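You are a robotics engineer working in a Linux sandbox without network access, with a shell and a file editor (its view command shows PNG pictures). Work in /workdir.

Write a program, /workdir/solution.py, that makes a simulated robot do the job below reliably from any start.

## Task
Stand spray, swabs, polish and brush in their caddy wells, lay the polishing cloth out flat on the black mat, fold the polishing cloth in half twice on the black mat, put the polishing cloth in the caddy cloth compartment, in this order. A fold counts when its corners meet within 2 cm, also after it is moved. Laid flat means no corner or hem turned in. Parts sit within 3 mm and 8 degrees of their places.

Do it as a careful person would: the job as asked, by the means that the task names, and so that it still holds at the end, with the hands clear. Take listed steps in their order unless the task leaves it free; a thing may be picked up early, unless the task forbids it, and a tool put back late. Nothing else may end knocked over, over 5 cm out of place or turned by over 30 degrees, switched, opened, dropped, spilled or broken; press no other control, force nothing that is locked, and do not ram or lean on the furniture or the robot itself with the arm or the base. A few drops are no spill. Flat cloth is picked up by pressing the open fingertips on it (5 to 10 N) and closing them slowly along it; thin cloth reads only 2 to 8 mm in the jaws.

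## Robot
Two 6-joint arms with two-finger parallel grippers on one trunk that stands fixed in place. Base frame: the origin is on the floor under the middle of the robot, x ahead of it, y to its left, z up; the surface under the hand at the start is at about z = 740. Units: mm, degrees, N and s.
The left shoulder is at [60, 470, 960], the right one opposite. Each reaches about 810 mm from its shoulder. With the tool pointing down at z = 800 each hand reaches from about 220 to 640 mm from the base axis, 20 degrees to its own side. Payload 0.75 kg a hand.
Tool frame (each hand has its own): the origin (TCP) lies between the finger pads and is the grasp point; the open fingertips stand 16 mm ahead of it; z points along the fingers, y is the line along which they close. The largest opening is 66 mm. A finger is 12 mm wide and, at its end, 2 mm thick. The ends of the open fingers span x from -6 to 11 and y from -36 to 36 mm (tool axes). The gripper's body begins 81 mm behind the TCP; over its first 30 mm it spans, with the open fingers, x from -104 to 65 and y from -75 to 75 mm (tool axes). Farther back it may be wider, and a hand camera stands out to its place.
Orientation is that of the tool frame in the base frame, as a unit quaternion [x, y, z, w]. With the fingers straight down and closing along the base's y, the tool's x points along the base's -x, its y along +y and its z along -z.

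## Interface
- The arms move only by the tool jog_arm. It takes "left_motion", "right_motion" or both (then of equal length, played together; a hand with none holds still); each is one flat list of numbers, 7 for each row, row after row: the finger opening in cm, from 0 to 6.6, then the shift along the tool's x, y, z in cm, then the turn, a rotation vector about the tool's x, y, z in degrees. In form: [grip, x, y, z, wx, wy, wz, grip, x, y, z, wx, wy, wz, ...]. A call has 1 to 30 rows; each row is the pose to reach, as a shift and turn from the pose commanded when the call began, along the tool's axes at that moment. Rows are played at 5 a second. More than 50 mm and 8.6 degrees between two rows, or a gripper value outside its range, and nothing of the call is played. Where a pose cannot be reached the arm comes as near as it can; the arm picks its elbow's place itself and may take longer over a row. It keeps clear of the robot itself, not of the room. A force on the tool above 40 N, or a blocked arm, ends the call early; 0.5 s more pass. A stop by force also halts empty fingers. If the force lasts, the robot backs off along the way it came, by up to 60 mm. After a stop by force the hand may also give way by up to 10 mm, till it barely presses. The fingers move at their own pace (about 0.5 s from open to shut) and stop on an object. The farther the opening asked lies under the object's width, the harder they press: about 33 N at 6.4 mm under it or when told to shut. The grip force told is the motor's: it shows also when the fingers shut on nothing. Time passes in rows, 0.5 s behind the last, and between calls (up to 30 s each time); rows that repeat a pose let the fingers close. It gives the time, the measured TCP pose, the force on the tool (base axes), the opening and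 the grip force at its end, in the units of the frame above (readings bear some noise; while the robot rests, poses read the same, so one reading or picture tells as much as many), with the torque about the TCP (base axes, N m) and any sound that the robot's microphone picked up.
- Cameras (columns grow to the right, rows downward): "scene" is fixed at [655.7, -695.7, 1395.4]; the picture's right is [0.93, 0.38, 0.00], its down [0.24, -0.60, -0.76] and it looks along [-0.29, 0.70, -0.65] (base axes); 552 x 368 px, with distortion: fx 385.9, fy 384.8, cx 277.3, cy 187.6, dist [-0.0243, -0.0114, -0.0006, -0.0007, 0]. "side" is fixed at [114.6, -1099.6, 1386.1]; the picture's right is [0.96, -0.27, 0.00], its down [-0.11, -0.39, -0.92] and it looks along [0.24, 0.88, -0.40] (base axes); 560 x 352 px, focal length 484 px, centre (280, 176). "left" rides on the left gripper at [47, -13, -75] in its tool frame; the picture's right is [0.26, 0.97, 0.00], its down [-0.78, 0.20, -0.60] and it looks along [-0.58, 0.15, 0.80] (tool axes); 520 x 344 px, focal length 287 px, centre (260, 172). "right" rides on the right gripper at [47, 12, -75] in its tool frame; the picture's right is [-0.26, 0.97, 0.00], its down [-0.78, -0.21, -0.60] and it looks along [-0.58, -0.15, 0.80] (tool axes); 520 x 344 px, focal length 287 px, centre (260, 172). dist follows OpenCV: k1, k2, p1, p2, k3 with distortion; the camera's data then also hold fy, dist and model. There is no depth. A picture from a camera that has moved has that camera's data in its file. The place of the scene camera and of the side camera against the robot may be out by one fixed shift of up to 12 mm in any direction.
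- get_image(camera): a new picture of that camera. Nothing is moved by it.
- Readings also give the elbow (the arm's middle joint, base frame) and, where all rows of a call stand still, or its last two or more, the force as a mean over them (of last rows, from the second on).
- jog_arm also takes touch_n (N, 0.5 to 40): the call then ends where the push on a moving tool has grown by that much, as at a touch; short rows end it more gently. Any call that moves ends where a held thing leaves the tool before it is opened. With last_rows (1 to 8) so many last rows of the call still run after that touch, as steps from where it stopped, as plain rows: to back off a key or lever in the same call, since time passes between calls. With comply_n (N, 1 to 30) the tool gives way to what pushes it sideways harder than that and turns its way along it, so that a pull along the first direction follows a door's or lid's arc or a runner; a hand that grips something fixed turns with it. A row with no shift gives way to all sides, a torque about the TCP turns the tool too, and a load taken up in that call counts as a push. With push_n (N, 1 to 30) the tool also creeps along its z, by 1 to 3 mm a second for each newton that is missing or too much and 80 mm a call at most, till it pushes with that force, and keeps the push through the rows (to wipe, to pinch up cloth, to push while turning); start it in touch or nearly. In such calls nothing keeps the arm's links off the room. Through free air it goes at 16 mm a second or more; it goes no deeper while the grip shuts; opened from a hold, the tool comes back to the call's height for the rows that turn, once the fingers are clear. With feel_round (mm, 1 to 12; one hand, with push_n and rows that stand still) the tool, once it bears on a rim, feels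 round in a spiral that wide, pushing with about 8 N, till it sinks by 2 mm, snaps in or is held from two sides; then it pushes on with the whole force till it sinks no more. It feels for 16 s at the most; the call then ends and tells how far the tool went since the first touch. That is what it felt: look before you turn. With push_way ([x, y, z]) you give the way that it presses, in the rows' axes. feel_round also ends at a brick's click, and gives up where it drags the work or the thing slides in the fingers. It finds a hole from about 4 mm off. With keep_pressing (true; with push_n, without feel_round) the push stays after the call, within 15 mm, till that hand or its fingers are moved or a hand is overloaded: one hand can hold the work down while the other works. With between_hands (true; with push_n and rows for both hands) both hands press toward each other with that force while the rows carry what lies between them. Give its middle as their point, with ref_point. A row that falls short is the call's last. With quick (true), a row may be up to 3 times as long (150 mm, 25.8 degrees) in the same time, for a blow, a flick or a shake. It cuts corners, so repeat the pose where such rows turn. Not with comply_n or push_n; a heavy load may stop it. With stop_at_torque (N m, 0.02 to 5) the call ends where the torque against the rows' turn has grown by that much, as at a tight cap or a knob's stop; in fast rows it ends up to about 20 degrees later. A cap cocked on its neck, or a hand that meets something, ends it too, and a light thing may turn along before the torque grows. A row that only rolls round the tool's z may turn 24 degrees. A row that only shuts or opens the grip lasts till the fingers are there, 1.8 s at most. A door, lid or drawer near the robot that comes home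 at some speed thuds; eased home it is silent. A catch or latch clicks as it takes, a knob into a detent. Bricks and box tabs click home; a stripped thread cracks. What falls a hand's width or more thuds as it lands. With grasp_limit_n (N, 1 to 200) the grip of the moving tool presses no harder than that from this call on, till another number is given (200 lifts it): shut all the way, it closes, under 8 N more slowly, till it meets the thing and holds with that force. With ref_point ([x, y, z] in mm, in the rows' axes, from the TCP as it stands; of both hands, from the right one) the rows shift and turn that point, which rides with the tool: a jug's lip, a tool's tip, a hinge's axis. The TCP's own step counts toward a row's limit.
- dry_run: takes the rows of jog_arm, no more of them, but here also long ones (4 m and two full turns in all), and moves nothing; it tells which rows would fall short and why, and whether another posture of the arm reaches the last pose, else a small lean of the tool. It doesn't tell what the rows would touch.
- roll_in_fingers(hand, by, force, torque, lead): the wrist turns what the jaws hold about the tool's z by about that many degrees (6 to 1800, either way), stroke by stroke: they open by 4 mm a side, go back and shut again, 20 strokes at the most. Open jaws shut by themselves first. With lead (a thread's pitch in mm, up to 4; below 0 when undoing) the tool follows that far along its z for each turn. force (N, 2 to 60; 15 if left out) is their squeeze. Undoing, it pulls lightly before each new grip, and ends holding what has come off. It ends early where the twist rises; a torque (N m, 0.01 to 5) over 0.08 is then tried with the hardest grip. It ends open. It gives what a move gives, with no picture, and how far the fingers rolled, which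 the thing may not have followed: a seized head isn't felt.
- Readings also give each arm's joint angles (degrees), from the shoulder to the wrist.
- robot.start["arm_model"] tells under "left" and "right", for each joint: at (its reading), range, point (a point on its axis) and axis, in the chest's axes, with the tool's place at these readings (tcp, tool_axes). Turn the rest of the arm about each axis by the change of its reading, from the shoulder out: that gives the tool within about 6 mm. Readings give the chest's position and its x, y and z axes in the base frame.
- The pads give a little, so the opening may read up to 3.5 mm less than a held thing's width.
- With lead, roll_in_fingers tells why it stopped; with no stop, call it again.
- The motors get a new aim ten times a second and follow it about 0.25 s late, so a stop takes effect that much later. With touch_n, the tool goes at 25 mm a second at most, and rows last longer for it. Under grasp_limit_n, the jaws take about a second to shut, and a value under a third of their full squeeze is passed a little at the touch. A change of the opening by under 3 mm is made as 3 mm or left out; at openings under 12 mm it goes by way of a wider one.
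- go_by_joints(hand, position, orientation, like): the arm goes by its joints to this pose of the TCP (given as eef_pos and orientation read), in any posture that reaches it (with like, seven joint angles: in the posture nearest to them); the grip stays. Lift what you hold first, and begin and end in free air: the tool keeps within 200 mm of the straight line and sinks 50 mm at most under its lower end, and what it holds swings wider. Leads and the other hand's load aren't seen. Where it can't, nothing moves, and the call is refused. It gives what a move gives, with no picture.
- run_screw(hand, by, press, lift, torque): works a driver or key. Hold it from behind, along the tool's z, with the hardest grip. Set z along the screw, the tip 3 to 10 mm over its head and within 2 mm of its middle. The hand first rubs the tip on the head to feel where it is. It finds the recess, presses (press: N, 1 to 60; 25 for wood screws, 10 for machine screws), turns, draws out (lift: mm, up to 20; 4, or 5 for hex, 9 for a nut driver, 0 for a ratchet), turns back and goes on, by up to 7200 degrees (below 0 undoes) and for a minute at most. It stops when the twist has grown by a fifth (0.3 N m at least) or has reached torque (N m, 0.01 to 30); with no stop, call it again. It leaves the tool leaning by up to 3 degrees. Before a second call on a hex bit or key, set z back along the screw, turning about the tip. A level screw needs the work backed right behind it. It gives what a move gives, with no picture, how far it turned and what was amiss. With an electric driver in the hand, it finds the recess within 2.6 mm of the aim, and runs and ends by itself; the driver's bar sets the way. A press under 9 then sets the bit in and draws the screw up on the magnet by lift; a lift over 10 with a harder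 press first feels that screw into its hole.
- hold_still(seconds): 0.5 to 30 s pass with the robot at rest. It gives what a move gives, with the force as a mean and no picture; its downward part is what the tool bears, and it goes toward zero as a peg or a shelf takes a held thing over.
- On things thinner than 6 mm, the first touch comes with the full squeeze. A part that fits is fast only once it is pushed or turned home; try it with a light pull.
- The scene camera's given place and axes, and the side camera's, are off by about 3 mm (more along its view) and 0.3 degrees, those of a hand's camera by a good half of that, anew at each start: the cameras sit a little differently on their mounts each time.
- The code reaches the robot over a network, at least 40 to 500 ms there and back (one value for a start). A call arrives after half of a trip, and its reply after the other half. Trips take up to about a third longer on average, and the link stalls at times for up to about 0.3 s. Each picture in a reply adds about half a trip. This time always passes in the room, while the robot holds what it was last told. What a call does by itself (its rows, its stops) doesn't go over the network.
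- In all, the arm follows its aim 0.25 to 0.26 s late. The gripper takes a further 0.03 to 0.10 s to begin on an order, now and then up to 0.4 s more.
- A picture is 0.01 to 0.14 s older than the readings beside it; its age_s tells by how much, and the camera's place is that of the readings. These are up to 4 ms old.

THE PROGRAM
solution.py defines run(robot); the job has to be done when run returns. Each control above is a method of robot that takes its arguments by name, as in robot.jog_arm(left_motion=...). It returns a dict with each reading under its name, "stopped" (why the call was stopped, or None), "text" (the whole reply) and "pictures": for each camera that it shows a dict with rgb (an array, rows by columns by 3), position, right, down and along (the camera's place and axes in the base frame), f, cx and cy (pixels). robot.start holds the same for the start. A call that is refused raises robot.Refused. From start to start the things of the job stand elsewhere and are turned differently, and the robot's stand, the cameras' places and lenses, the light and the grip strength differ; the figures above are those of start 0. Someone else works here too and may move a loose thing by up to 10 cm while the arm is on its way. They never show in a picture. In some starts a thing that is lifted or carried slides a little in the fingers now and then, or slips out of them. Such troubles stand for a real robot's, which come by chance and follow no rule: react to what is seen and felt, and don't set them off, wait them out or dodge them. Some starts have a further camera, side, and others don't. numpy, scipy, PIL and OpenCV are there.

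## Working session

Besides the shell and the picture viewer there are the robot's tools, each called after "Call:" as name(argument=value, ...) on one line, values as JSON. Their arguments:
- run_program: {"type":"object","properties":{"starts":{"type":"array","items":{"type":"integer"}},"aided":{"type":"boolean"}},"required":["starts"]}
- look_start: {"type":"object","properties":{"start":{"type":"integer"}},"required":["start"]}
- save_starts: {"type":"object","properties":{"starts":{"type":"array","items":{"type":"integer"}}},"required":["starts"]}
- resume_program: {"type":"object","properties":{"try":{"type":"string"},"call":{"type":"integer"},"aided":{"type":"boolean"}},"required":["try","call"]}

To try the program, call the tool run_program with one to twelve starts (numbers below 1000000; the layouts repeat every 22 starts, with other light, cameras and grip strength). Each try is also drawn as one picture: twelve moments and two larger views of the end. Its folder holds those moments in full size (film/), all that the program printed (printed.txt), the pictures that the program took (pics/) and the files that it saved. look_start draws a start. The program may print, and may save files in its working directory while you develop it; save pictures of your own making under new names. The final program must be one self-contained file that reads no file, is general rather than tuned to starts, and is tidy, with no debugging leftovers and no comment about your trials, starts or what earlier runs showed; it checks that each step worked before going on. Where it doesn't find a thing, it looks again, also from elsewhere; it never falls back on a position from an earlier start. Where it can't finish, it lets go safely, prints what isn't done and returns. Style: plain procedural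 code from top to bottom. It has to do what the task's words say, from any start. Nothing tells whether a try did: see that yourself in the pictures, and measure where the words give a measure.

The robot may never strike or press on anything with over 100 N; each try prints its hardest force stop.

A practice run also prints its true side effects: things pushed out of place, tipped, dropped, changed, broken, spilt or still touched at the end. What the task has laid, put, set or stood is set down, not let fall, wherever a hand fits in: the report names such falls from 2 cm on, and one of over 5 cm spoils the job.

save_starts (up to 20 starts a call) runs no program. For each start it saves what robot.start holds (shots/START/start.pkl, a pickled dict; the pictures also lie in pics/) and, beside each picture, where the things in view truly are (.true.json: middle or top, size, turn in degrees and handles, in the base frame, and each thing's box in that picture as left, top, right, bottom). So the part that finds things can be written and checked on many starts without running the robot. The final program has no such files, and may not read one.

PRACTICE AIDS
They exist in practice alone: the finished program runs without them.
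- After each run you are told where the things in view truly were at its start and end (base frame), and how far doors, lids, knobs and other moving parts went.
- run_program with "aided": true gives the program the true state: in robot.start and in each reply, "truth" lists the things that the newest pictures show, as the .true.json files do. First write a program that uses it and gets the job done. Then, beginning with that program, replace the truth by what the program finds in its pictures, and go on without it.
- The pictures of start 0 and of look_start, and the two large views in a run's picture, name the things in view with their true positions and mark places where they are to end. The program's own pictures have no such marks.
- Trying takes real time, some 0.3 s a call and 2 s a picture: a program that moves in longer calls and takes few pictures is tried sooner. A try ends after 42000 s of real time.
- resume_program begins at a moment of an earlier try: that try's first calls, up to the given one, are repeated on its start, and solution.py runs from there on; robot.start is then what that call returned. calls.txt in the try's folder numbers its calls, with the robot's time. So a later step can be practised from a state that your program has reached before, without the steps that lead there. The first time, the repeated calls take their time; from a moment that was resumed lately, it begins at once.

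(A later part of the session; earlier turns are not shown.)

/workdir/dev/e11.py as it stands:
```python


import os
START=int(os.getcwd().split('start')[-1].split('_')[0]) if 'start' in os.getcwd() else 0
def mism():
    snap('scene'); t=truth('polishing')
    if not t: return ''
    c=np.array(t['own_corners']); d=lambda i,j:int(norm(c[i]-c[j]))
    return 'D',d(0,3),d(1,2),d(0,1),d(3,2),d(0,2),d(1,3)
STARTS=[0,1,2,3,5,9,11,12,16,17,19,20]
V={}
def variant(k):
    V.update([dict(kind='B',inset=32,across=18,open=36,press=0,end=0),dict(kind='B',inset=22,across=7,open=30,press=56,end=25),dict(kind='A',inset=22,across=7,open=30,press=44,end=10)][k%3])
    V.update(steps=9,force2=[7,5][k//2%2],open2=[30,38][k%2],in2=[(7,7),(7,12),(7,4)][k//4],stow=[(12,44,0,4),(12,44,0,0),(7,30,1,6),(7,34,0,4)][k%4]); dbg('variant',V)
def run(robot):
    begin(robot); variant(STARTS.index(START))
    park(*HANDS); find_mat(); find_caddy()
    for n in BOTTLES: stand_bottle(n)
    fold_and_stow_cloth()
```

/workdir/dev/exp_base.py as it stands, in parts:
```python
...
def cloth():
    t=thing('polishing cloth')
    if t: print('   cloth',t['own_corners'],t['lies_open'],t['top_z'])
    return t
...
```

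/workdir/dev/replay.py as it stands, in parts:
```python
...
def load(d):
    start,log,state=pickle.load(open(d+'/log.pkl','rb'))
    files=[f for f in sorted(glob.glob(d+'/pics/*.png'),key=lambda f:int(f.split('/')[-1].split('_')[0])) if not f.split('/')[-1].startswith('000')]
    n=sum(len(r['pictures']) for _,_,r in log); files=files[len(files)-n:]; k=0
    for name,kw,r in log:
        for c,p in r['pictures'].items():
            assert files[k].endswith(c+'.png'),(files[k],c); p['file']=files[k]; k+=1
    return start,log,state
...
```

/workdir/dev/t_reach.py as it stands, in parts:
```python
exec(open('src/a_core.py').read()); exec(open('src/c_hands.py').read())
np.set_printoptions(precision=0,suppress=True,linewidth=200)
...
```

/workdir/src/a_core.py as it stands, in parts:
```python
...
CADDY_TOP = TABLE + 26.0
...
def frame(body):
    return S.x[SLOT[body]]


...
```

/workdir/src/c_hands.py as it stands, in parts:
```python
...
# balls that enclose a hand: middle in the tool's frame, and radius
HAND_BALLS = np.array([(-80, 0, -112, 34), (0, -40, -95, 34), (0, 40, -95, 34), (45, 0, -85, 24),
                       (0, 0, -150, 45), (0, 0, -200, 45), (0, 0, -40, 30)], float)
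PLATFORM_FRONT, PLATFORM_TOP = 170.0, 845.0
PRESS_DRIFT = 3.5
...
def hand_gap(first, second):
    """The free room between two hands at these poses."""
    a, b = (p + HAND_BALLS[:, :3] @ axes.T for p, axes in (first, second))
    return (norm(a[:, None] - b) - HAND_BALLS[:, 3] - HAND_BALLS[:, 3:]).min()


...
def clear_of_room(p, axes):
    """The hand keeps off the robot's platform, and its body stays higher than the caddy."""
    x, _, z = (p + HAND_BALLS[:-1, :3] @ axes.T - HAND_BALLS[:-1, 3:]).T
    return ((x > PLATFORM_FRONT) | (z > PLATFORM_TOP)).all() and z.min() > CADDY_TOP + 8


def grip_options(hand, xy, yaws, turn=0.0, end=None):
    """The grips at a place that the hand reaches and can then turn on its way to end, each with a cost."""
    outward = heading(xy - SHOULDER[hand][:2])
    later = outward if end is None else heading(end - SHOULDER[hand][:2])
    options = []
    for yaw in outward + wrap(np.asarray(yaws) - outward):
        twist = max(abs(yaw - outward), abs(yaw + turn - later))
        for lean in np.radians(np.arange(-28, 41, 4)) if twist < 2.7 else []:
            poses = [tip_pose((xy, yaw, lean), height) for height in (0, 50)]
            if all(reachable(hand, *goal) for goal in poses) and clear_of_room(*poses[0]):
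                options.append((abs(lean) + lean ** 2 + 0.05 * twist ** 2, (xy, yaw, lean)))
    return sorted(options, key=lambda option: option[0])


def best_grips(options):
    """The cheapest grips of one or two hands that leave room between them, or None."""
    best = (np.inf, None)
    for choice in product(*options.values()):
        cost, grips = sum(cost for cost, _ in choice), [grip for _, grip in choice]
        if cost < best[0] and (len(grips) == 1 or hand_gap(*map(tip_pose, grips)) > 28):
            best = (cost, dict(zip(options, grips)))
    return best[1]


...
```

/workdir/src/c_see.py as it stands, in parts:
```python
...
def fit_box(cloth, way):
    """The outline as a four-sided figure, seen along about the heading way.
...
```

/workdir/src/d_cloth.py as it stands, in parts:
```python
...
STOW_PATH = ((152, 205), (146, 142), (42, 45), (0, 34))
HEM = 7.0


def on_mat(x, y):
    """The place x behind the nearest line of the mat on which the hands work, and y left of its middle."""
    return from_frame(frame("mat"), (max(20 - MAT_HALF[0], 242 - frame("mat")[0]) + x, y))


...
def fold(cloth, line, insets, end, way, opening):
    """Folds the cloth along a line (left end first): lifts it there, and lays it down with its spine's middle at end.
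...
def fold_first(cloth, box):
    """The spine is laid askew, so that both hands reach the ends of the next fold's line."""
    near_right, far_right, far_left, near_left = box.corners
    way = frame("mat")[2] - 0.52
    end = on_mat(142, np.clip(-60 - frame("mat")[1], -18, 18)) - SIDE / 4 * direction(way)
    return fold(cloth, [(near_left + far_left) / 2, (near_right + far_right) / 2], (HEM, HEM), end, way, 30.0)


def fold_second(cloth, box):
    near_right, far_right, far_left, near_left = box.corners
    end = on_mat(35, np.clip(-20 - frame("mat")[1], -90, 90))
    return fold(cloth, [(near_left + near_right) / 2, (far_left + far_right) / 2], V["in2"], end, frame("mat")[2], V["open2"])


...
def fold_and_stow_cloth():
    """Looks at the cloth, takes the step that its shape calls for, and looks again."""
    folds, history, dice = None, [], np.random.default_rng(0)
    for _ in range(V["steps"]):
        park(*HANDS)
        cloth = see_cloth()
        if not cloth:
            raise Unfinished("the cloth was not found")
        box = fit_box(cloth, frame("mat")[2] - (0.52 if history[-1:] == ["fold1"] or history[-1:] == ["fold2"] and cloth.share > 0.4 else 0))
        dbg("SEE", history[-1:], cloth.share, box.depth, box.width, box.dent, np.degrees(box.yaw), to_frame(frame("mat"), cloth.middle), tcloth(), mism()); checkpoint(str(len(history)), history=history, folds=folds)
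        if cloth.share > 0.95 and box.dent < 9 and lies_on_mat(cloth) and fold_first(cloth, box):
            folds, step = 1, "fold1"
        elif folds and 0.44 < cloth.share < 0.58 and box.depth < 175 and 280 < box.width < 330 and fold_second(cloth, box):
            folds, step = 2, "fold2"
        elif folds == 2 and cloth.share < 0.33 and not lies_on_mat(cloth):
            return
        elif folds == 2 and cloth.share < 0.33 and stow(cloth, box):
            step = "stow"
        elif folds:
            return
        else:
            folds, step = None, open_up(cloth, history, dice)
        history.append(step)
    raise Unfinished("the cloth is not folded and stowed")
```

```bash
cd /workdir && cat src/c_see.py
```

```text
# ---------------------------------------------------------------- seeing the cloth

SIDE = 298.0
CELL = 1.5


def cloth_colour(view):
    r, g, b = np.moveaxis(view.rgb / view.light[..., None], -1, 0)
    return ramp(b - r, 0.12, 0.42) * ramp(b - g, -0.05, 0.05) * ramp(g - r, 0.03, 0.13)


def cloth_layers(views, xy, z):
    """For each view, how cloth-coloured these points look; nan where it does not see them."""
    layers = []
    for view in views:
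        pixels = project(view, at(xy, z))
        layers.append(np.where(sample(view.free, pixels) > 0.99, sample(cloth_colour(view), pixels), np.nan))
    return np.array(layers)


def map_cloth(views, z=TABLE + 2):
    """The anticlockwise outline, in steps of 1 mm, of what all views show as cloth at this height, or None."""
    grid = table_grid(frame("mat")[:2] + [20, 60], (380, 440), CELL)
    shown = (np.nan_to_num(np.fmin.reduce(cloth_layers(views, grid, z))) > 0.5).astype(np.uint8)
    for operation, size in ((cv2.MORPH_OPEN, 3), (cv2.MORPH_CLOSE, 5)):
        shown = cv2.morphologyEx(shown, operation, np.ones((size, size), np.uint8))
    contours = cv2.findContours(shown, cv2.RETR_EXTERNAL, cv2.CHAIN_APPROX_NONE)[0]
    contour = max(contours, key=cv2.contourArea, default=None)
    if contour is None or cv2.contourArea(contour) * CELL ** 2 < 3000:
        return None
    edge = gaussian_filter1d(grid[contour[:, 0, 1], contour[:, 0, 0]], 1.2, axis=0, mode="wrap")
    if cv2.contourArea(edge.astype(np.float32), True) < 0:
        edge = edge[::-1]
    length = np.r_[0, np.cumsum(norm(np.diff(edge, axis=0)))]
    edge = np.stack([np.interp(np.arange(length[-1]), length, column) for column in edge.T], -1)
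    inward = unit(np.roll(edge, -2, 0) - np.roll(edge, 2, 0))[:, ::-1] * [-1, 1]
    edge -= CELL / 2 * inward
    moments = cv2.moments(edge.astype(np.float32))
    unseen = np.isnan(cloth_layers(views, edge - 5 * inward, z)).all(0)
    return SimpleNamespace(views=views, edge=edge, inward=inward, unseen=edge[unseen], share=moments["m00"] / SIDE ** 2,
                           middle=np.array([moments["m10"], moments["m01"]]) / moments["m00"])


def see_cloth():
    """Maps the cloth with both hands' cameras, and looks again where its outline leaves their sight."""
    cloth = map_cloth([snap("scene")])
    guess, spread, views = cloth.middle if cloth else frame("mat")[:2], 70.0, []
    for _ in range(3):
        for hand in HANDS:
            across = direction(heading(guess - SHOULDER[hand][:2]) + np.pi / 2)
            for shift in (-spread, spread):
                views.append(calibrate(snap_at(hand, at(guess + shift * across, TABLE), 400, row=0.05)))
            park(hand)
        cloth = map_cloth(views)
        if cloth and len(cloth.unseen) < 8:
            break
        guess, spread = (cloth.unseen.mean(0), spread) if cloth else (frame("mat")[:2], 2 * spread)
    return cloth


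def sight_shift(view, cloth, point, radius):
    """How far the outline round a point lies from where it was mapped; None if it is no longer there."""
    near = norm(cloth.edge - point) < radius
    lines = cloth.edge[near, None] + cloth.inward[near, None] * np.arange(-11.75, 12, 0.5)[:, None]
    profiles = cloth_layers([view], lines, TABLE + 2)[0]
    seen = np.isfinite(profiles).all(1)
    found = seen & (profiles[:, :3].mean(1) < 0.3) & (profiles[:, -3:].mean(1) > 0.7)
    dbg("sight_shift", view.name, near.sum(), seen.sum(), found.sum())
    if found.sum() < 0.5 * seen.sum():
        return None
    normals, depths = cloth.inward[near][found], 12 - 0.5 * (profiles[found] > 0.5).sum(1)
    return np.linalg.solve(normals.T @ normals + 8 * np.eye(2), normals.T @ depths)


def fit_line(points):
    """A point on the line through these points, and its direction from the first to the last."""
    middle = points.mean(0)
    along = np.linalg.svd(points - middle, full_matrices=False)[2][0]
    return middle, along * np.sign(along @ (points[-1] - points[0]))


def crossing(first, second):
    (a, u), (b, v) = first, second
    return a + u * np.linalg.lstsq(np.c_[u, -v], b - a, rcond=None)[0][0]


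def fit_box(cloth, way):
    """The outline as a four-sided figure, seen along about the heading way.

    Gives the least rectangle's yaw, depth and width, the corners (near right, far right, far left, near left),
    and how far the outline falls short of the worst of them.
    """
    middle, _, angle = cv2.minAreaRect(cloth.edge.astype(np.float32))
    yaw = way + wrap(4 * (np.radians(angle) - way)) / 4
    local = to_frame(np.r_[middle, yaw], cloth.edge)
    half = np.abs(local).max(0)
    nearest = np.c_[half + local, half - local].argmin(1)
    lines = []
    for side in range(4):
        points = cloth.edge[nearest == side]
        kept = points if len(points) > 20 else cloth.edge
        for _ in range(4):
            a, u = fit_line(kept)
            off = np.abs((kept - a) @ [u[1], -u[0]])
            kept = kept[off <= np.percentile(off, 88)]
        lines.append((a, u))
    corners = np.array([crossing(lines[side], lines[(side + 1) % 4]) for side in range(4)])
    return SimpleNamespace(yaw=yaw, depth=2 * half[0], width=2 * half[1], corners=corners,
                           dent=norm(cloth.edge[:, None] - corners).min(0).max())


def find_corners(cloth):
    """The points of the outline, each with how much it looks like one of the cloth's own corners lying flat."""
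    edge, count = cloth.edge, len(cloth.edge)
    ahead, behind = unit(np.roll(edge, -18, 0) - edge), unit(edge - np.roll(edge, 18, 0))
    bend = np.arctan2(behind[:, 0] * ahead[:, 1] - behind[:, 1] * ahead[:, 0], (ahead * behind).sum(1))
    disc = table_grid((0, 0), (12, 12), 1.0).reshape(-1, 2)
    disc = disc[norm(disc) < 12]
    corners = []
    for i in np.flatnonzero((bend > 0.45) & (bend == maximum_filter1d(bend, 31, mode="wrap"))):
        lines = [fit_line(edge[(i + sign * np.arange(5, 26)) % count]) for sign in (1, -1)]
        point = crossing(*lines) if norm(crossing(*lines) - edge[i]) < 10 else edge[i]
        angle, bisector = np.arccos(np.clip(lines[0][1] @ lines[1][1], -1, 1)), unit(lines[0][1] + lines[1][1])
        inside = unit(disc) @ bisector > np.cos(angle / 2)
        wrong = np.abs(cloth_layers(cloth.views, point + disc, TABLE + 2) - inside).mean(1)
        wrong = wrong[np.isfinite(wrong)].mean() if np.isfinite(wrong).any() else 0.2
        quality = 1 / (1 + ((angle - np.pi / 2) / 0.35) ** 2) / (1 + (wrong / 0.1) ** 3)
        corners.append(SimpleNamespace(index=i, point=point, bisector=heading(bisector), quality=quality))
    return corners
```

```bash
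cd /workdir && cat src/b_bottles.py; cat dev/t_mock.py
```

```text
# ---------------------------------------------------------------- finding the bottles

# body and cap: radius, lowest and highest point of the cylinder; hold: height of the grasp point
BOTTLES = {
    "spray": SimpleNamespace(body=(16.0, 3, 73), cap=(6.0, 92, 102), colours=("white", "blue"), hold=64),
    "swabs": SimpleNamespace(body=(13.0, 3, 70), cap=(13.5, 72, 82), colours=("green", "white"), hold=62),
    "polish": SimpleNamespace(body=(12.0, 3, 55), cap=(7.5, 63, 74), colours=("yellow", "black"), hold=52),
    "brush": SimpleNamespace(body=(8.8, 3, 55), cap=(7.7, 66, 80), colours=("red", "black"), hold=52),
}
# the mix of red, green and blue in which each colour stands out from table, mat and caddy
INK = {"white": (0, 0, 1), "blue": (-1, 0, 1), "green": (-1, 1, 0), "yellow": (0, 1, -1), "red": (1, -1, 0),
       "black": (0, -1, 0)}


def colour_map(view, colour):
    """How much each pixel has this colour, from 0 to 1."""
    r, g, b = np.moveaxis(view.rgb / view.light[..., None], -1, 0)
    if colour == "blue":
        return ramp(b - g, 0.22, 0.38) * ramp(b - r, 0.35, 0.55)
    if colour == "green":
        return ramp(g - np.maximum(r, b), 0.25, 0.5)
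    if colour == "yellow":
        return ramp(g - b, 0.44, 0.62) * ramp(-np.abs(r - g - 0.3), -0.4, -0.28)
    if colour == "red":
        return ramp(r - g, 0.42, 0.7) * ramp(b - g, -0.5, -0.38)
    if colour == "black":
        return ramp(-view.light, -160, -125) * ramp(-view.colourful, -0.5, -0.33)
    return ramp(view.light, 125, 160) * ramp(-view.colourful, -0.38, -0.25)


def bottle_evidence(view, name, feet, axis):
    """For each foot: how well the picture shows this bottle there, and how much of it is in sight."""
    bottle = BOTTLES[name]
    body, cap = (colour_map(view, colour) for colour in bottle.colours)
    if name == "spray":
        body = np.maximum(body, cap)
    height = (view.p - feet) @ axis
    towards = view.p - feet - height[:, None] * axis
    distance, towards = norm(towards), unit(towards)
    side = np.cross(axis, towards)

    def share(image, places, hiding):
        h, t, s = np.array(places, float).T[..., None]
        pixels = project(view, feet + h[..., None] * axis + t[..., None] * towards + s[..., None] * side)
        seen = sample(view.free, pixels, 0)
        for radius, low, top in hiding:
            for level in np.linspace(low, top, 4):
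                way = (level - h) / (height - h)
                seen = seen * ((way < 0) | (np.hypot(t + way * (distance - t), s * (1 - way)) > radius + 1))
        return (sample(image, pixels) * seen).sum(0) / np.maximum(seen.sum(0), 1), seen.mean(0)

    radius, _, top = bottle.body
    heights = np.linspace(18, top - 4, 6)
    inner, seen = share(body, [(h, t * radius, s * radius) for h in heights
                               for t, s in ((0.7, -0.6), (0.9, 0), (0.7, 0.6))], [bottle.cap])
    outer, _ = share(body, [(h, 0, s * (radius + 5)) for h in heights for s in (-1, 1)]
                     + [(0, radius + 6, 0), (0, radius + 12, 0)], [bottle.body, bottle.cap])
    radius, _, top = bottle.cap
    crown, cap_seen = share(cap, [(top - 2, *(radius * 0.6 * direction(a))) for a in range(6)], [])
    return np.sqrt(np.maximum(inner - outer, 0) * (0.05 + 0.95 * crown)), seen * cap_seen


def search_bottle(views, name, centre=(450, 150), half=(290, 470), lying=False):
    """The best score, foot and axis for a bottle standing or lying in an area of the table."""
    radius, _, top = BOTTLES[name].body
    middles = at(table_grid(centre, half, 3.0).reshape(-1, 2), TABLE + (radius if lying else top / 2))
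    coloured = sum(sample(colour_map(view, colour), project(view, middles), 0) for view in views
                   for colour in BOTTLES[name].colours if colour != "black")
    x, y = to_frame(frame("mat"), middles).T
    middles = middles[(coloured > 0.4) & (x > -280) & (y < 560)]
    axes = at(direction(np.radians(np.arange(0, 360, 10))).T, 0) if lying else UP[None]
    best = (0.0, None, None)
    for axis in axes if len(middles) else []:
        feet = middles - axis * top / 2
        fits, seen = np.moveaxis([bottle_evidence(view, name, feet, axis) for view in views], 1, 0)
        score = (fits * seen).sum(0) / (seen.sum(0) + 0.2)
        if score.max() > best[0]:
            best = (score.max(), feet[score.argmax()], axis)
    dbg("search", name, lying, *best)
    return best


def bottle_outline(name, foot, axis, eye):
    """Points on the silhouette of body and cap as seen from eye, the way along it and the way into it."""
    towards = eye - foot - ((eye - foot) @ axis) * axis
    distance, towards = norm(towards), unit(towards)
    side = np.cross(axis, towards)
    rows = []
    for (radius, low, top), end in ((BOTTLES[name].body, 1), (BOTTLES[name].cap, -1)):
        angle = np.arccos(min(radius / distance, 0.95))
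        for sign in (-1, 1):
            outward = np.cos(angle) * towards + sign * np.sin(angle) * side
            rows += [(foot + h * axis + radius * outward, axis, -outward) for h in np.linspace(low + 2, top - 2, 10 + 5 * end)]
        for angle in np.linspace(-1.1, 1.1, 13):
            outward = end * (np.cos(angle) * towards + np.sin(angle) * side)
            rim = foot + (1.5 if end > 0 else top - 0.3) * axis + (radius - 0.2) * outward
            rows.append((rim, np.cross(axis, outward), -outward))
    return np.moveaxis(np.array(rows), 1, 0)


def fit_bottle(view, name, foot, axis, shifts, turns, spans=(6, 4, 2.5)):
    """Fits a bottle's silhouette. The rows of shifts and turns span one sigma of its freedom.

    The turns are about the grasp point. Returns foot, axis and the share of the outline that fits.
    """
    freedom = np.array([np.r_[v, 0, 0, 0] for v in shifts] + [np.r_[0, 0, 0, v] for v in turns])
    hold = BOTTLES[name].hold
    body, cap = (view.rgb @ INK[colour] for colour in BOTTLES[name].colours)

    def placed(v):
        change = v @ freedom
        turned = rot(change[3:]) @ axis
        return foot + change[:3] + hold * (axis - turned), turned

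    x = np.zeros(len(freedom))
    for span in spans:
        points, tangents, inward = bottle_outline(name, *placed(x), view.p)
        pixels = project(view, points)
        normals = unit((project(view, points + tangents) - pixels)[:, ::-1] * [-1, 1])
        normals *= np.sign(((project(view, points + inward) - pixels) * normals).sum(1))[:, None]
        offsets = np.arange(-span - 3, span + 3.1, 0.5)
        lines = pixels[:, None] + normals[:, None] * offsets[:, None]
        free = sample(view.free, lines) > 0.99
        profiles = np.r_[sample(body, lines[:43]), sample(cap, lines[43:])]
        found, shift = strongest_step(profiles, free[:, :-12] & free[:, 12:], offsets, 10)
        edges = pixels + normals * shift[:, None]

        def residual(v):
            return ((project(view, bottle_outline(name, *placed(v), view.p)[0]) - edges) * normals).sum(1)[found]

        x, _ = robust_fit(residual, x, np.zeros(len(x)), np.eye(len(x)), span / 2, span / 3)
    return (*placed(x), (np.abs(residual(x)) < 1.5).sum() / max(free[:, 6:-6].all(1).sum(), 20))


def sight_bottle(view, name, reach=130):
    """Updates a standing bottle's place from one picture; tells whether it was seen."""
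    score, *found = search_bottle([view], name, S.bottles[name][0][:2], (reach, reach))
    if score > 0.4:
        foot, axis, quality = fit_bottle(view, name, *found, 3 * np.eye(3)[:2], [])
        dbg("sight", name, foot, quality, truth(TRUE[name]) and truth(TRUE[name])["centre"])
        S.bottles[name] = (foot, axis) if quality > 0.4 else found
    return score > 0.4


def survey():
    """Looks over the table until every bottle that is not in its well has been seen."""
    names = [name for name in BOTTLES if name not in S.filled]
    views = []
    for x, yaw in ((320, 0.0), (450, -0.5), (290, -1.2), (580, None)):
        views += [calibrate(snap_at("left", at((x, y), TABLE + 30), 340, yaw, 0.36)) for y in range(420, -90, -100)]
        best = {name: search_bottle(views, name) for name in names}
        for name in names:
            if best[name][0] < 0.55:
                best[name] = max(best[name], search_bottle(views, name, lying=True), key=lambda option: option[0])
            S.bottles[name] = best[name][1:] if best[name][0] > 0.25 else None
        if min(option[0] for option in best.values()) > 0.5:
            return


# ---------------------------------------------------------------- standing the bottles in their wells

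def well_rim(name):
    return at(from_frame(frame("caddy"), WELLS[name][:2]), CADDY_TOP)


def other_bottles(name):
    """Place, radius and top of every other bottle."""
    return [(place[0][:2], BOTTLES[other].body[0], place[0][2] + BOTTLES[other].cap[2] * place[1][2])
            for other, place in S.bottles.items() if other != name and place]


def grasp_axes(name, point):
    """The most upright reachable tool axes that keep the open fingers away from the other bottles."""
    outward = heading(point - SHOULDER["left"])
    best = (-np.inf, None)
    for turn in np.radians(np.arange(-75, 76, 7.5)):
        for lean in np.radians(np.arange(0, 41, 4)):
            axes = tool_axes(outward + turn, lean)
            if all(reachable("left", point + rise * UP, axes) for rise in (0, 50, 110)):
                room = 25.0
                for xy, radius, top in other_bottles(name):
                    x, y = np.abs(to_frame(np.r_[point[:2], outward + turn], xy))
                    spread = BOTTLES[name].body[0] + 16 + 0.45 * max(top + TIP - point[2], 0)
                    room = min(room, norm(np.maximum([x - 18, y - spread], 0)) - radius)
                best = max(best, (room - 4 * abs(turn) - 60 * lean, axes), key=lambda option: option[0])
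                break
    return best[1]


def creep(hand, goal, axes, step=4.0, free_above=0.0):
    """Goes straight down in short steps while working off the sideways error.

    Below the height free_above it ends where the hand no longer follows; tells whether it arrived.
    """
    height = pose(hand)[0][2]
    while height > goal[2] + 0.01:
        height = max(height - step, goal[2])
        free = pose(hand)[0][2] > free_above
        lag = pose(hand)[0][2] - aim(hand)[0][2]
        rebase(hand, np.array([0.7, 0.7, 0.7 * free]), 0.3 * free)
        if go(hand, at(goal, height), axes, speed=5 * step + 5) or (not free and lag > 7):
            return False
    return abs(pose(hand)[0][2] - goal[2]) < 4


def pick_standing(name):
    """Takes a standing bottle; returns its foot and axis in the tool's frame, or None."""
    bottle = BOTTLES[name]
    opening = min(2 * bottle.body[0] + 26, OPEN)
    for _ in range(4):
        foot = S.bottles[name][0]
        point = foot + bottle.hold * UP
        axes = grasp_axes(name, point)
        if axes is None:
            return None
        above = max([TABLE + bottle.cap[2]] + [top for xy, _, top in other_bottles(name) if norm(xy - foot[:2]) < 110])
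        back = -35 * direction(heading(-axes[:, 0]))
        travel("left", at(point[:2] + back, above + 45), axes, TABLE + 150, opening=OPEN)
        if not sight_bottle(look("left"), name):
            return None
        if norm(S.bottles[name][0] - foot) > 20:
            continue
        foot = S.bottles[name][0]
        go("left", at(foot, above + 30), axes, 120, opening)
        settle({"left": (at(foot, above + 30), axes)}, 2.5, 2)
        if not sight_bottle(look("left"), name, 24) or norm(S.bottles[name][0] - foot) > 8:
            continue
        point = S.bottles[name][0] + bottle.hold * UP
        if go("left", point + 16 * UP, axes, 70):
            go("left", at(point, above + 45))
            continue
        creep("left", point, axes, 8)
        settle({"left": (point, axes)}, 1.8, 2)
        set_grip("left", 2 * bottle.body[0] + 6, 2)
        set_grip("left", 0, 4)
        p, axes = pose("left")
        dbg("grip", name, grip_width("left"), p - point, S.reading["left_finger_force"])
        if holding(name):
            in_tool = axes.T @ (S.bottles[name][0] - p)
            return in_tool - [0, (in_tool + bottle.hold * axes[2])[1], 0], axes[2]
        set_grip("left", opening)
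        go("left", at(point, above + 45))
    return None


def holding(name):
    return -6 < grip_width("left") - 2 * BOTTLES[name].body[0] < 3


def carry_route(name, start, end):
    """A short way for a bottle's foot that stays low and clear of the other bottles."""
    best = (np.inf, None, None)
    for via in [(start + end) / 2] + list(table_grid((start + end) / 2, (150, 150), 30).reshape(-1, 2)):
        route = np.r_[np.linspace(start, via, 20), np.linspace(via, end, 20)]
        height = CADDY_TOP + 32
        for xy, radius, top in other_bottles(name):
            if norm(route - xy).min() < min(radius + 44, norm(start - xy) - 1, norm(end - xy) - 1):
                height = max(height, top + 28)
        cost = norm(via - start) + norm(end - via) + 5 * height + 1000 * (not 220 < norm(via - SHOULDER["left"][:2]) < 570)
        best = min(best, (cost, via, height), key=lambda option: option[0])
    return best[1:]


def upright_axes(held, yaw):
    """Tool axes that hold the bottle upright, with the fingers closing across the heading yaw."""
    up = held[1]
    across = unit(np.array([0.0, 1.0, 0.0]) - up[1] * up)
    return rz(yaw) @ np.array([np.cross(across, up), across, up])


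def measure_held(name, held):
    """Looks at the bottle in the hand and at the caddy; returns the bottle's foot and axis in the tool's frame."""
    view = look("left")
    p, axes = pose("left")
    fits = []
    for slide, swing in [(0, 0)] + [(slide, swing) for slide in (0, 7, 14, 21) for swing in (0, -0.15, 0.15)]:
        turn = ry(swing)
        fits.append(fit_bottle(view, name, p + axes @ turn @ (held[0] - slide * held[1]), axes @ turn @ held[1],
                               axes.T * [[3], [1.5], [3]], axes.T[:2] * [[0.015], [0.04]], (10, 6, 4, 2.5)))
        if fits[0][2] > 0.7:
            break
    foot, axis, quality = max(fits, key=lambda fit: fit[2])
    dbg("held", name, axes.T @ (foot - p), axes.T @ axis * 57, quality, len(fits), view.hits, "off", foot - well_rim(name), truth(TRUE[name]))
    return (axes.T @ (foot - p), axes.T @ axis) if quality > 0.5 else held


def insert(name, held):
    """Carries the held bottle to its well and stands it in; tells whether it went home."""
    p, axes = pose("left")
    start = (p + axes @ held[0])[:2]
    via, height = carry_route(name, start, well_rim(name)[:2])
    yaw = frame("caddy")[2]
    first, last = aim("left")[1], upright_axes(held, yaw)
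    middle = rot(rotvec(last @ first.T) / 2) @ first
    for xy, turned in ((start, first), (via, middle), (well_rim(name), last)):
        go("left", at(xy, height + 6) - turned @ held[0], turned, 130)
        if not holding(name):
            return False
        rebase("left", 0.5, 0.3)
    for _ in range(3):
        for gap in (30, 12, 3):
            axes = upright_axes(held, yaw)
            goal = well_rim(name) + gap * UP - axes @ held[0]
            if pose("left")[0][2] > goal[2] + 24:
                go("left", goal + 14 * UP, axes, 70)
            creep("left", goal, axes, 6 if gap > 10 else 3)
            held = measure_held(name, held)
        goal = well_rim(name) - axes @ held[0]
        if not creep("left", goal - 14 * UP, axes, 3, free_above=goal[2] + 2.5):
            dbg("blocked", pose("left")[0] - goal, S.reading["left_wrist_force"])
            feel = {"feel_round": 4} if pose("left")[0][2] > goal[2] - 5 else {}
            play({"left": [(*aim("left"), 0)] * 8}, push_n=7, push_way=[float(v) for v in -axes[2]], **feel)
            rebase("left")
        dbg("sunk", pose("left")[0] - goal, S.reading["left_wrist_force"])
        loosen("caddy", 1.5, 0.01)
        if pose("left")[0][2] < goal[2] - 8:
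            creep("left", at(pose("left")[0], goal[2] - 30), axes, 4, free_above=np.inf)
            dbg("home", pose("left")[0] - goal, S.reading["left_wrist_force"], truth(TRUE[name]))
            return True
        go("left", goal + 30 * UP, axes, 70)
        held = measure_held(name, held)
        if not holding(name):
            return False
        if norm(held[1] - first.T @ UP) > 0.09:
            break
    stand_back(name, held, (start, via), height, heading(-first[:, 0]))
    return False


def stand_back(name, held, route, height, yaw):
    """Stands the held bottle on the table where it came from."""
    axes = upright_axes(held, yaw)
    for xy in (well_rim(name), *route[::-1]):
        go("left", at(xy, height + 6) - axes @ held[0], axes, 130)
        rebase("left", 0.5, 0.3)
    goal = at(route[0], TABLE) - axes @ held[0]
    creep("left", goal - 8 * UP, axes, 4, free_above=goal[2] + 4)


def seated(name):
    """Looks whether the bottle stands on the floor of its well."""
    seat = at(well_rim(name), CADDY_FLOOR)
    view = calibrate(snap_at("left", seat + 40 * UP, 230, frame("caddy")[2] - 0.9, row=-0.15))
    foot, _, quality = fit_bottle(view, name, seat, UP, np.diag([0.7, 0.7, 5.0]), [])
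    shown = bottle_evidence(view, name, seat[None], UP)[0][0]
    dbg("seated", name, foot - seat, quality, shown, truth(TRUE[name]), truth("disc") and truth("disc")["centre"])
    return shown > 0.12 and quality > 0.33 and foot[2] < seat[2] + 4


def stand_bottle(name):
    for _ in range(6):
        if not S.bottles.get(name):
            survey()
        held = S.bottles[name] and S.bottles[name][1][2] > 0.5 and pick_standing(name)
        home = held and insert(name, held)
        rebase("left", np.array([0.7, 0.7, 0.5]))
        go("left", aim("left")[0], opening=2 * BOTTLES[name].body[0] + 22)
        go("left", at(aim("left")[0], TABLE + 170), speed=120)
        set_grip("left", OPEN, 2)
        if home and seated(name):
            S.filled.add(name)
            S.bottles[name] = (at(well_rim(name), CADDY_FLOOR), UP)
            return
        dbg("RETRY", name, held, home, truth(TRUE[name]))
        S.bottles[name] = None
    raise Unfinished(f"the {name} would not go into its well")
"""offline check of the cloth stage: perfect arms, drawn pictures, scripted cloth"""
exec(open('dev/mock.py').read())
import cv2,time,traceback
OUT={}
for s,n,lo,edge,*_ in pickle.load(open('view/corners.pkl','rb')): OUT.setdefault(int(s),[]).append(edge)
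CAM={'left':([47,-13,-75],[0.26,0.97,0],[-0.78,0.2,-0.6],[-0.58,0.15,0.8]),'right':([47,12,-75],[-0.26,0.97,0],[-0.78,-0.21,-0.6],[-0.58,-0.15,0.8])}
for st in [int(a) for a in sys.argv[1:]] or [0,2,3,5,9,11,12,16,17,19,20]:
    os.getcwd=lambda:f'start{st}'
    G={}; exec(compile(open('/workdir/solution.py').read(),'sol','exec'),G); m,T=setup(G,st); S=G['S']; print('==',st); t0=time.time()
    W={'poly':OUT.get(st,OUT[0])[0]}
    def fm(): t=T['black mat']; S.x[30:33]=[*t['top'][:2],np.radians(t['yaw']+90)]; S.x[33:36]=[*G['from_frame'](S.x[30:33],(0,345)),S.x[32]]
    def get_image(camera):
        pic=dict(m.start['pictures'][camera])
        if camera in CAM:
            p,a=m.P[camera]; pic.update(position=p+a@CAM[camera][0],**{k:a@v for k,v in zip(('right','down','along'),CAM[camera][1:])})
        v=G['make_view'](camera,pic); im=np.full(pic['rgb'].shape,70,np.uint8); poly=W['poly']
        poly=np.concatenate([np.linspace(a,b,8) for a,b in zip(poly,np.roll(poly,-1,0))])
        cv2.fillPoly(im,[np.int32(G['project'](v,G['at'](poly,742)).clip(-5000,5000)*16)],(110,180,240),shift=4); pic['rgb']=im
        return {'pictures':{camera:pic}}
    m.get_image=get_image
    def rect(xy,yaw,d,w): return G['from_frame'](np.r_[xy,yaw],[(0,-w/2),(d,-w/2),(d,w/2),(0,w/2)])
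    def hook(name,after):
        f=G[name]
        def g(*a,**k):
            r=f(*a,**k); after(r,*a); return r
        G[name]=g
    def laid(r,grips,ends,way,path,*a):
        mid=np.mean([e[0] for e in ends.values()],0); L=path[0][0]
        print('   laid',L,{h:(np.round(g[0]),np.round(np.degrees(g[1:]))) for h,g in grips.items()})
        W['poly']=rect(mid-6*G['direction'](way),way,*((272,296) if L>300 else (149,149) if len(ends)==1 or np.linalg.norm(ends['left'][0]-ends['right'][0])<200 else (149,297)))
    hook('drag_lay',laid)
    hook('pull',lambda r,*a:r and (print('   pull'),W.update(poly=OUT.get(st,OUT[0])[1])))
    hook('draw_flat',lambda r,*a:r and (print('   draw',G['_OUT'][-4][-150:] if 0 else [o for o in G['_OUT'] if 'draw_flat' in o][-1].replace('array','')[10:]),W.update(poly=rect(G['on_mat'](25,15),S.x[32],297,297))))
    G.update(calibrate=lambda v:v,find_mat=fm,tcloth=lambda:0,mism=lambda:0,find_caddy=lambda:0,stand_bottle=lambda n:0,checkpoint=lambda *a,**k:0)
    m.r['text']=''
    try: G['_run'](m)
    except Exception as e: print('  EXC',repr(e),[f.lineno for f in traceback.extract_tb(e.__traceback__)])
    print('   t',int(m.r['time_s']),'calls',m.n,'cpu',int(time.time()-t0)); open('view/mock.txt','w').write('\n'.join(G['_OUT']))
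if os.environ.get('SHOW'):
    W['poly']=rect(G['on_mat'](25,15),S.x[32],297,297); cl=G['see_cloth'](); print(cl.share,len(cl.unseen),len(cl.views))
    cv2.imwrite('view/a.png',np.hstack([(v.rgb*(0.5+0.5*v.free[...,None]))[::2,::2,::-1] for v in cl.views[:4]]))
```

```bash
cd /workdir && python3 - <<'E'
import re
p='src/c_hands.py'; s=open(p).read()
s=s.replace("""HAND_BALLS = np.array([(-80, 0, -112, 34), (0, -40, -95, 34), (0, 40, -95, 34), (45, 0, -85, 24),
                       (0, 0, -150, 45), (0, 0, -200, 45), (0, 0, -40, 30)], float)
PLATFORM_FRONT, PLATFORM_TOP = 170.0, 845.0""","""HAND_BALLS = np.array([(-80, 0, -112, 30), (0, -40, -95, 34), (0, 40, -95, 34), (45, 0, -85, 20),
                       (0, 0, -150, 45), (0, 0, -200, 45), (0, 0, -40, 26)], float)
PLATFORM_FRONT, PLATFORM_TOP = 173.0, 848.0""")
s=s.replace("hand_gap(*map(tip_pose, grips)) > 28","hand_gap(*map(tip_pose, grips)) > 4")
s=s.replace("z.min() > CADDY_TOP + 8","z.min() > CADDY_TOP + 12")
open(p,'w').write(s)
p='src/d_cloth.py'; s=open(p).read()
s=s.replace("""    end = on_mat(35, np.clip(-20 - frame("mat")[1], -90, 90))
    return fold(cloth, [(near_left + near_right) / 2, (far_left + far_right) / 2], V["in2"], end, frame("mat")[2], V["open2"])""",
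"""    end = on_mat(55, np.clip(-25 - frame("mat")[1], -90, 90))
    return fold(cloth, [(near_left + near_right) / 2, (far_left + far_right) / 2], V["in2"], end, frame("mat")[2] + ASKEW, V["open2"])""")
s=s.replace('way = frame("mat")[2] - 0.52','way = frame("mat")[2] - ASKEW')
s=s.replace('HEM = 7.0\n','HEM = 7.0\nASKEW = 0.52\n')
s=s.replace("""box = fit_box(cloth, frame("mat")[2] - (0.52 if history[-1:] == ["fold1"] or history[-1:] == ["fold2"] and cloth.share > 0.4 else 0))""",
"""box = fit_box(cloth, frame("mat")[2] + (0 if not folds or cloth.share > 0.8 else -ASKEW if cloth.share > 0.4 else ASKEW))""")
open(p,'w').write(s)
E
dev/build.sh src/a_core.py src/b_bottles.py src/c_see.py src/c_hands.py src/d_cloth.py dev/e11.py; cat dev/mock.py; timeout 550 python3 dev/t_mock.py 0 2 3 5 9 11 2>&1 | cut -c1-200 | head -70
```

```text
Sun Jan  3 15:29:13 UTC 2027
"""offline kinematic check of solution.py: perfect arms, scripted vision"""
import pickle,json,sys,os,numpy as np
def setup(G,st):
    start=pickle.load(open(f'/workdir/shots/{st%22}/start.pkl','rb')); R=G['Rotation']
    T={}
    for c in ('scene','left','right'):
        t=json.load(open(f'/workdir/shots/{st%22}/pics/000_{c}.true.json'))
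        for a in (t if isinstance(t,list) else t['things']): T[a['name']]=a
    class M:
        Refused=Exception
        def __init__(s):
            s.start=start; s.r=dict(start,stopped=None,pictures={}); s.P={h:(np.array(start[h+'_eef_pos']),R.from_quat(start[h+'_orientation']).as_matrix()) for h in G['HANDS']}; s.n=0; s.q={}; s.seen=set()
        def jog_arm(s,**kw):
            s.n+=1; rows={h:np.reshape(kw[h+'_motion'],(-1,7)) for h in s.P if h+'_motion' in kw}; P0=dict(s.P); warn=set()
            for i in range(len(next(iter(rows.values())))):
                for h in rows:
                    r=rows[h][i]; p,a=P0[h]; p,a=p+a@r[1:4]*10,a@G['rot'](np.radians(r[4:]))
                    if np.linalg.norm(p-s.P[h][0])>50 or np.linalg.norm(G['rotvec'](a@s.P[h][1].T))>0.15: warn.add('step '+h)
                    s.P[h]=(p,a); q=np.degrees(G['inverse'](h,p,a)); d=np.linalg.norm(p-200*a[:,2]-G['SHOULDER'][h])
                    if d>600 or q[1]>69 or not 4<q[4]<125 or abs(q[5])>172 or (h in s.q and np.abs(q-s.q[h]).max()>40): warn.add(f'{h} d{d//20*20} q{(q//20*20).astype(int)}')
                    s.q[h]=q; qq=q*[-1,1,1,-1,1,-1] if h=='left' else q
                    s.r.update({h+'_eef_pos':list(p),h+'_orientation':list(R.from_matrix(a).as_quat()),h+'_joint angles':[qq[0],qq[1],0,*qq[2:]],h+'_grip_width':max(r[0]*10,2.0)})
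                if G['hand_gap'](*s.P.values())<10: warn.add('hands close')
            s.r['time_s']+=0.2*(i+1)+0.5
            if warn and not warn<=s.seen: s.seen|=warn; print('  call',s.n,sorted(warn)[:3],[f.lineno for f in __import__('traceback').extract_stack()[:-1] if f.filename=='sol'])
            return dict(s.r)
        def hold_still(s,**kw): return dict(s.r)
    return M(),T
== 0
   pull
   laid 340 {'left': (array([322.,  25.]), array([-64.,   0.])), 'right': (array([ 456., -192.]), array([134.,   0.]))}
   draw raw_flat 74.44 {'left': (([-14., 134.]), ([74.3, -2.8])), 'right': (([ -14., -134.]), ([74.4, -4.7]))}
   laid 195 {'left': (array([446.,  82.]), array([-93.,   0.])), 'right': (array([ 431., -200.]), array([87.,  0.]))}
  call 130 ['hands close'] [1510, 1480, 1449, 1433, 1261, 1246, 228, 204]
   laid 195 {'left': (array([345., -16.]), array([-33.,  16.])), 'right': (array([459., -90.]), array([-33.,   0.]))}
   laid 152 {'left': (array([327., -14.]), array([-63.,   0.]))}
   t 278 calls 174 cpu 5
== 2
   pull
   laid 340 {'left': (array([338.,  -7.]), array([5., 0.])), 'right': (array([ 413., -250.]), array([24.,  0.]))}
   draw raw_flat 74.78 {'left': (([-62. , 133.8]), ([74.2, -6.7])), 'right': (([ -14. , -133.8]), ([74.5, -9.2]))}
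   laid 195 {'left': (array([471.,  37.]), array([-96.,   8.])), 'right': (array([ 442., -245.]), array([84.,  0.]))}
  call 141 ['hands close'] [1510, 1480, 1449, 1433, 1261, 1246, 228, 204]
   laid 195 {'left': (array([365., -54.]), array([-36.,  16.])), 'right': (array([ 475., -134.]), array([-36.,   0.]))}
   t 252 calls 155 cpu 5
== 3
  call 27 ['right d340.0 q[  40   20  120  -60   20 -180]', 'right d340.0 q[ 40  20 100 -40  20 160]'] [1510, 1489, 1403, 1348, 1263, 1246, 228, 204]
   laid 340 {'left': (array([465., -98.]), array([-51.,  36.])), 'right': (array([ 650., -121.]), array([33., 32.]))}
  call 33 ['right d320.0 q[  60    0  120  -40   40 -180]', 'right d320.0 q[  60    0  120  -60   20 -180]', 'right d340.0 q[ 60   0 120 -40  40 160]'] [1510, 1472, 271, 228, 204]
   draw aw_flat 74.05 {'left': (([-14. , 134.3]), ([73.8,  7.2])), 'right': (([ -14. , -134.3]), ([73.8,  5.8]))}
   laid 195 {'left': (array([443., 121.]), array([-85.,   0.])), 'right': (array([ 468., -161.]), array([95.,  0.]))}
  call 89 ['hands close'] [1510, 1480, 1449, 1431, 1229, 1203, 228, 204]
   laid 195 {'left': (array([360., -25.]), array([-25.,  16.])), 'right': (array([483., -81.]), array([-25.,   0.]))}
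   laid 152 {'left': (array([339., -38.]), array([-55.,   0.]))}
   t 238 calls 146 cpu 4
== 5
   pull
   laid 340 {'left': (array([255.,  32.]), array([-78.,   0.])), 'right': (array([ 337., -234.]), array([118.,   0.]))}
   draw raw_flat 44.72 {'left': (([-14. , 134.1]), ([44.3, -0.8])), 'right': (([ -14. , -134.1]), ([45.1, -2.5]))}
   laid 195 {'left': (array([422., 115.]), array([-92.,   0.])), 'right': (array([ 411., -168.]), array([88.,  0.]))}
  call 121 ['hands close'] [1510, 1480, 1449, 1431, 1229, 1203, 228, 204]
   laid 195 {'left': (array([321., -19.]), array([-32.,  16.])), 'right': (array([432., -88.]), array([-32.,   0.]))}
   laid 152 {'left': (array([302., -18.]), array([-62.,   0.]))}
   t 286 calls 179 cpu 5
== 9
   pull
   laid 340 {'left': (array([301.,   7.]), array([14.,  0.])), 'right': (array([ 383., -232.]), array([25.,  0.]))}
   draw raw_flat 74.56 {'left': (([-14. , 134.1]), ([74.6, -3.1])), 'right': (([ -14. , -134.1]), ([74.3, -4.9]))}
   laid 195 {'left': (array([441.,  58.]), array([-93.,   0.])), 'right': (array([ 426., -224.]), array([87.,  0.]))}
  call 127 ['hands close'] [1510, 1480, 1449, 1431, 1229, 1203, 228, 204]
   laid 195 {'left': (array([340., -38.]), array([-33.,  16.])), 'right': (array([ 450., -109.]), array([-33.,   0.]))}
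   t 251 calls 155 cpu 5
== 11
   pull
   laid 340 {'left': (array([329.,  20.]), array([-91.,   0.])), 'right': (array([ 347., -236.]), array([101.,   0.]))}
   draw raw_flat 74.72 {'left': (([-14., 134.]), ([74.5, -2.7])), 'right': (([ -14., -134.]), ([74.7, -4.8]))}
   laid 195 {'left': (array([438.,  73.]), array([-93.,   0.])), 'right': (array([ 423., -209.]), array([87.,  0.]))}
  call 116 ['hands close'] [1510, 1480, 1449, 1431, 1229, 1203, 228, 204]
   laid 195 {'left': (array([337., -23.]), array([-33.,  16.])), 'right': (array([447., -94.]), array([-33.,   0.]))}
   laid 152 {'left': (array([315., -16.]), array([27.,  0.]))}
   t 274 calls 174 cpu 5
```

```bash
cd /workdir && sed -i 's/if twist < 2.7 else/if twist < 2.4 else/' src/c_hands.py && sed -i 's/np.clip(-25 - frame("mat")\[1\], -90, 90))/np.clip(-25 - frame("mat")[1], -90, 42))/' src/d_cloth.py && sed -i "s/if G\['hand_gap'\](\*s.P.values())<10/if G['hand_gap'](*s.P.values())<-3/" dev/mock.py && dev/build.sh src/a_core.py src/b_bottles.py src/c_see.py src/c_hands.py src/d_cloth.py dev/e11.py; timeout 550 python3 dev/t_mock.py 2 3 9 12 16 17 19 20 2>&1 | grep -v 'draw\|laid 195' | cut -c1-200 | head -70
```

```text
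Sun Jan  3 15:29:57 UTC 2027
== 2
   pull
   laid 340 {'left': (array([338.,  -7.]), array([5., 0.])), 'right': (array([ 413., -250.]), array([24.,  0.]))}
   t 252 calls 155 cpu 4
== 3
   pull
   laid 340 {'left': (array([318.,  23.]), array([-62.,   0.])), 'right': (array([ 481., -163.]), array([143.,   0.]))}
   laid 152 {'left': (array([339., -38.]), array([-55.,   0.]))}
   t 280 calls 174 cpu 5
== 9
   pull
   laid 340 {'left': (array([301.,   7.]), array([14.,  0.])), 'right': (array([ 383., -232.]), array([25.,  0.]))}
   laid 152 {'left': (array([321., -47.]), array([-64.,   0.]))}
   t 295 calls 184 cpu 5
== 12
   pull
   laid 340 {'left': (array([326.,  21.]), array([-84.,   0.])), 'right': (array([ 401., -243.]), array([128.,   0.]))}
   laid 152 {'left': (array([318., -63.]), array([-67.,   4.]))}
   t 287 calls 179 cpu 4
== 16
   pull
   laid 340 {'left': (array([311.,  12.]), array([25.,  0.])), 'right': (array([ 492., -160.]), array([66.,  0.]))}
   laid 152 {'left': (array([348., -30.]), array([-57.,   0.]))}
   t 281 calls 177 cpu 4
== 17
   pull
   laid 340 {'left': (array([341.,  13.]), array([-84.,   0.])), 'right': (array([ 397., -228.]), array([107.,   0.]))}
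   laid 152 {'left': (array([322., -59.]), array([-63.,   4.]))}
   t 286 calls 180 cpu 5
== 19
   pull
   pull
   laid 340 {'left': (array([302.,  32.]), array([-82.,   0.])), 'right': (array([ 395., -227.]), array([117.,   0.]))}
   laid 152 {'left': (array([308., -31.]), array([25.,  0.]))}
   t 325 calls 205 cpu 5
== 20
   pull
   pull
   laid 340 {'left': (array([327.,  15.]), array([-2.,  0.])), 'right': (array([ 380., -207.]), array([29.,  0.]))}
   laid 152 {'left': (array([330., -46.]), array([-62.,   0.]))}
   t 329 calls 207 cpu 5
```

```bash
cd /workdir && timeout 550 python3 dev/t_mock.py 2 2>&1 | cut -c1-200 | head; grep SEE view/mock.txt | cut -c1-200; cat shots/2/pics/000_scene.true.json | python3 -c "
import json,sys
t=json.load(sys.stdin)
for a in (t if isinstance(t,list) else t['things']):
    if 'mat' in a['name'] or 'disc' in a['name']: print(a)"
```

```text
== 2
   pull
   laid 340 {'left': (array([338.,  -7.]), array([5., 0.])), 'right': (array([ 413., -250.]), array([24.,  0.]))}
   draw raw_flat 74.78 {'left': (([-62. , 133.8]), ([74.2, -6.7])), 'right': (([ -14. , -133.8]), ([74.5, -9.2]))}
   laid 195 {'left': (array([471.,  37.]), array([-96.,   8.])), 'right': (array([ 442., -245.]), array([84.,  0.]))}
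   laid 195 {'left': (array([365., -54.]), array([-36.,  16.])), 'right': (array([ 475., -134.]), array([-36.,   0.]))}
   t 252 calls 155 cpu 4
[0 t14] SEE [] 0.33 190.01 269.02 551.45 5.16 [ 56.  -54.4] 0 0
[0 t57] SEE ['pull'] 0.61 266.03 297.53 21.69 13.39 [-36.1  16.4] 0 0
[0 t116] SEE ['spread'] 0.91 273.88 297.88 2.37 -6.01 [-75.   15.1] 0 0
[0 t160] SEE ['draw'] 0.99 298.77 298.52 2.24 -6.04 [-41.3  14.9] 0 0
[0 t206] SEE ['fold1'] 0.50 150.86 298.61 2.77 -35.71 [-78.1  21.1] 0 0
[0 t252] SEE ['fold2'] 0.25 150.71 150.55 2.93 23.82 [-100.4   76.1] 0 0
{'name': 'black mat', 'top': [496.0, -123.0, 740.0], 'size': [396.0, 470.0], 'yaw': -96.0}
{'name': 'disc care caddy', 'centre': [531.0, 220.0, 753.0], 'size': [284.0, 204.0, 26.0], 'yaw': -96.0, 'tilt': 0, 'foot_top_z': [740.0, 766.0], 'box': [294, 112, 389, 193]}
```

```bash
cd /workdir && sed -i 's/STARTS=\[0,1,2,3,5,9,11,12,16,17,19,20\]/STARTS=[0,1,5,3,2,9,11,12,16,17,19,20]/' dev/e11.py && dev/build.sh src/a_core.py src/b_bottles.py src/c_see.py src/c_hands.py src/d_cloth.py dev/e11.py
```

```text
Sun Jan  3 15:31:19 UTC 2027
```

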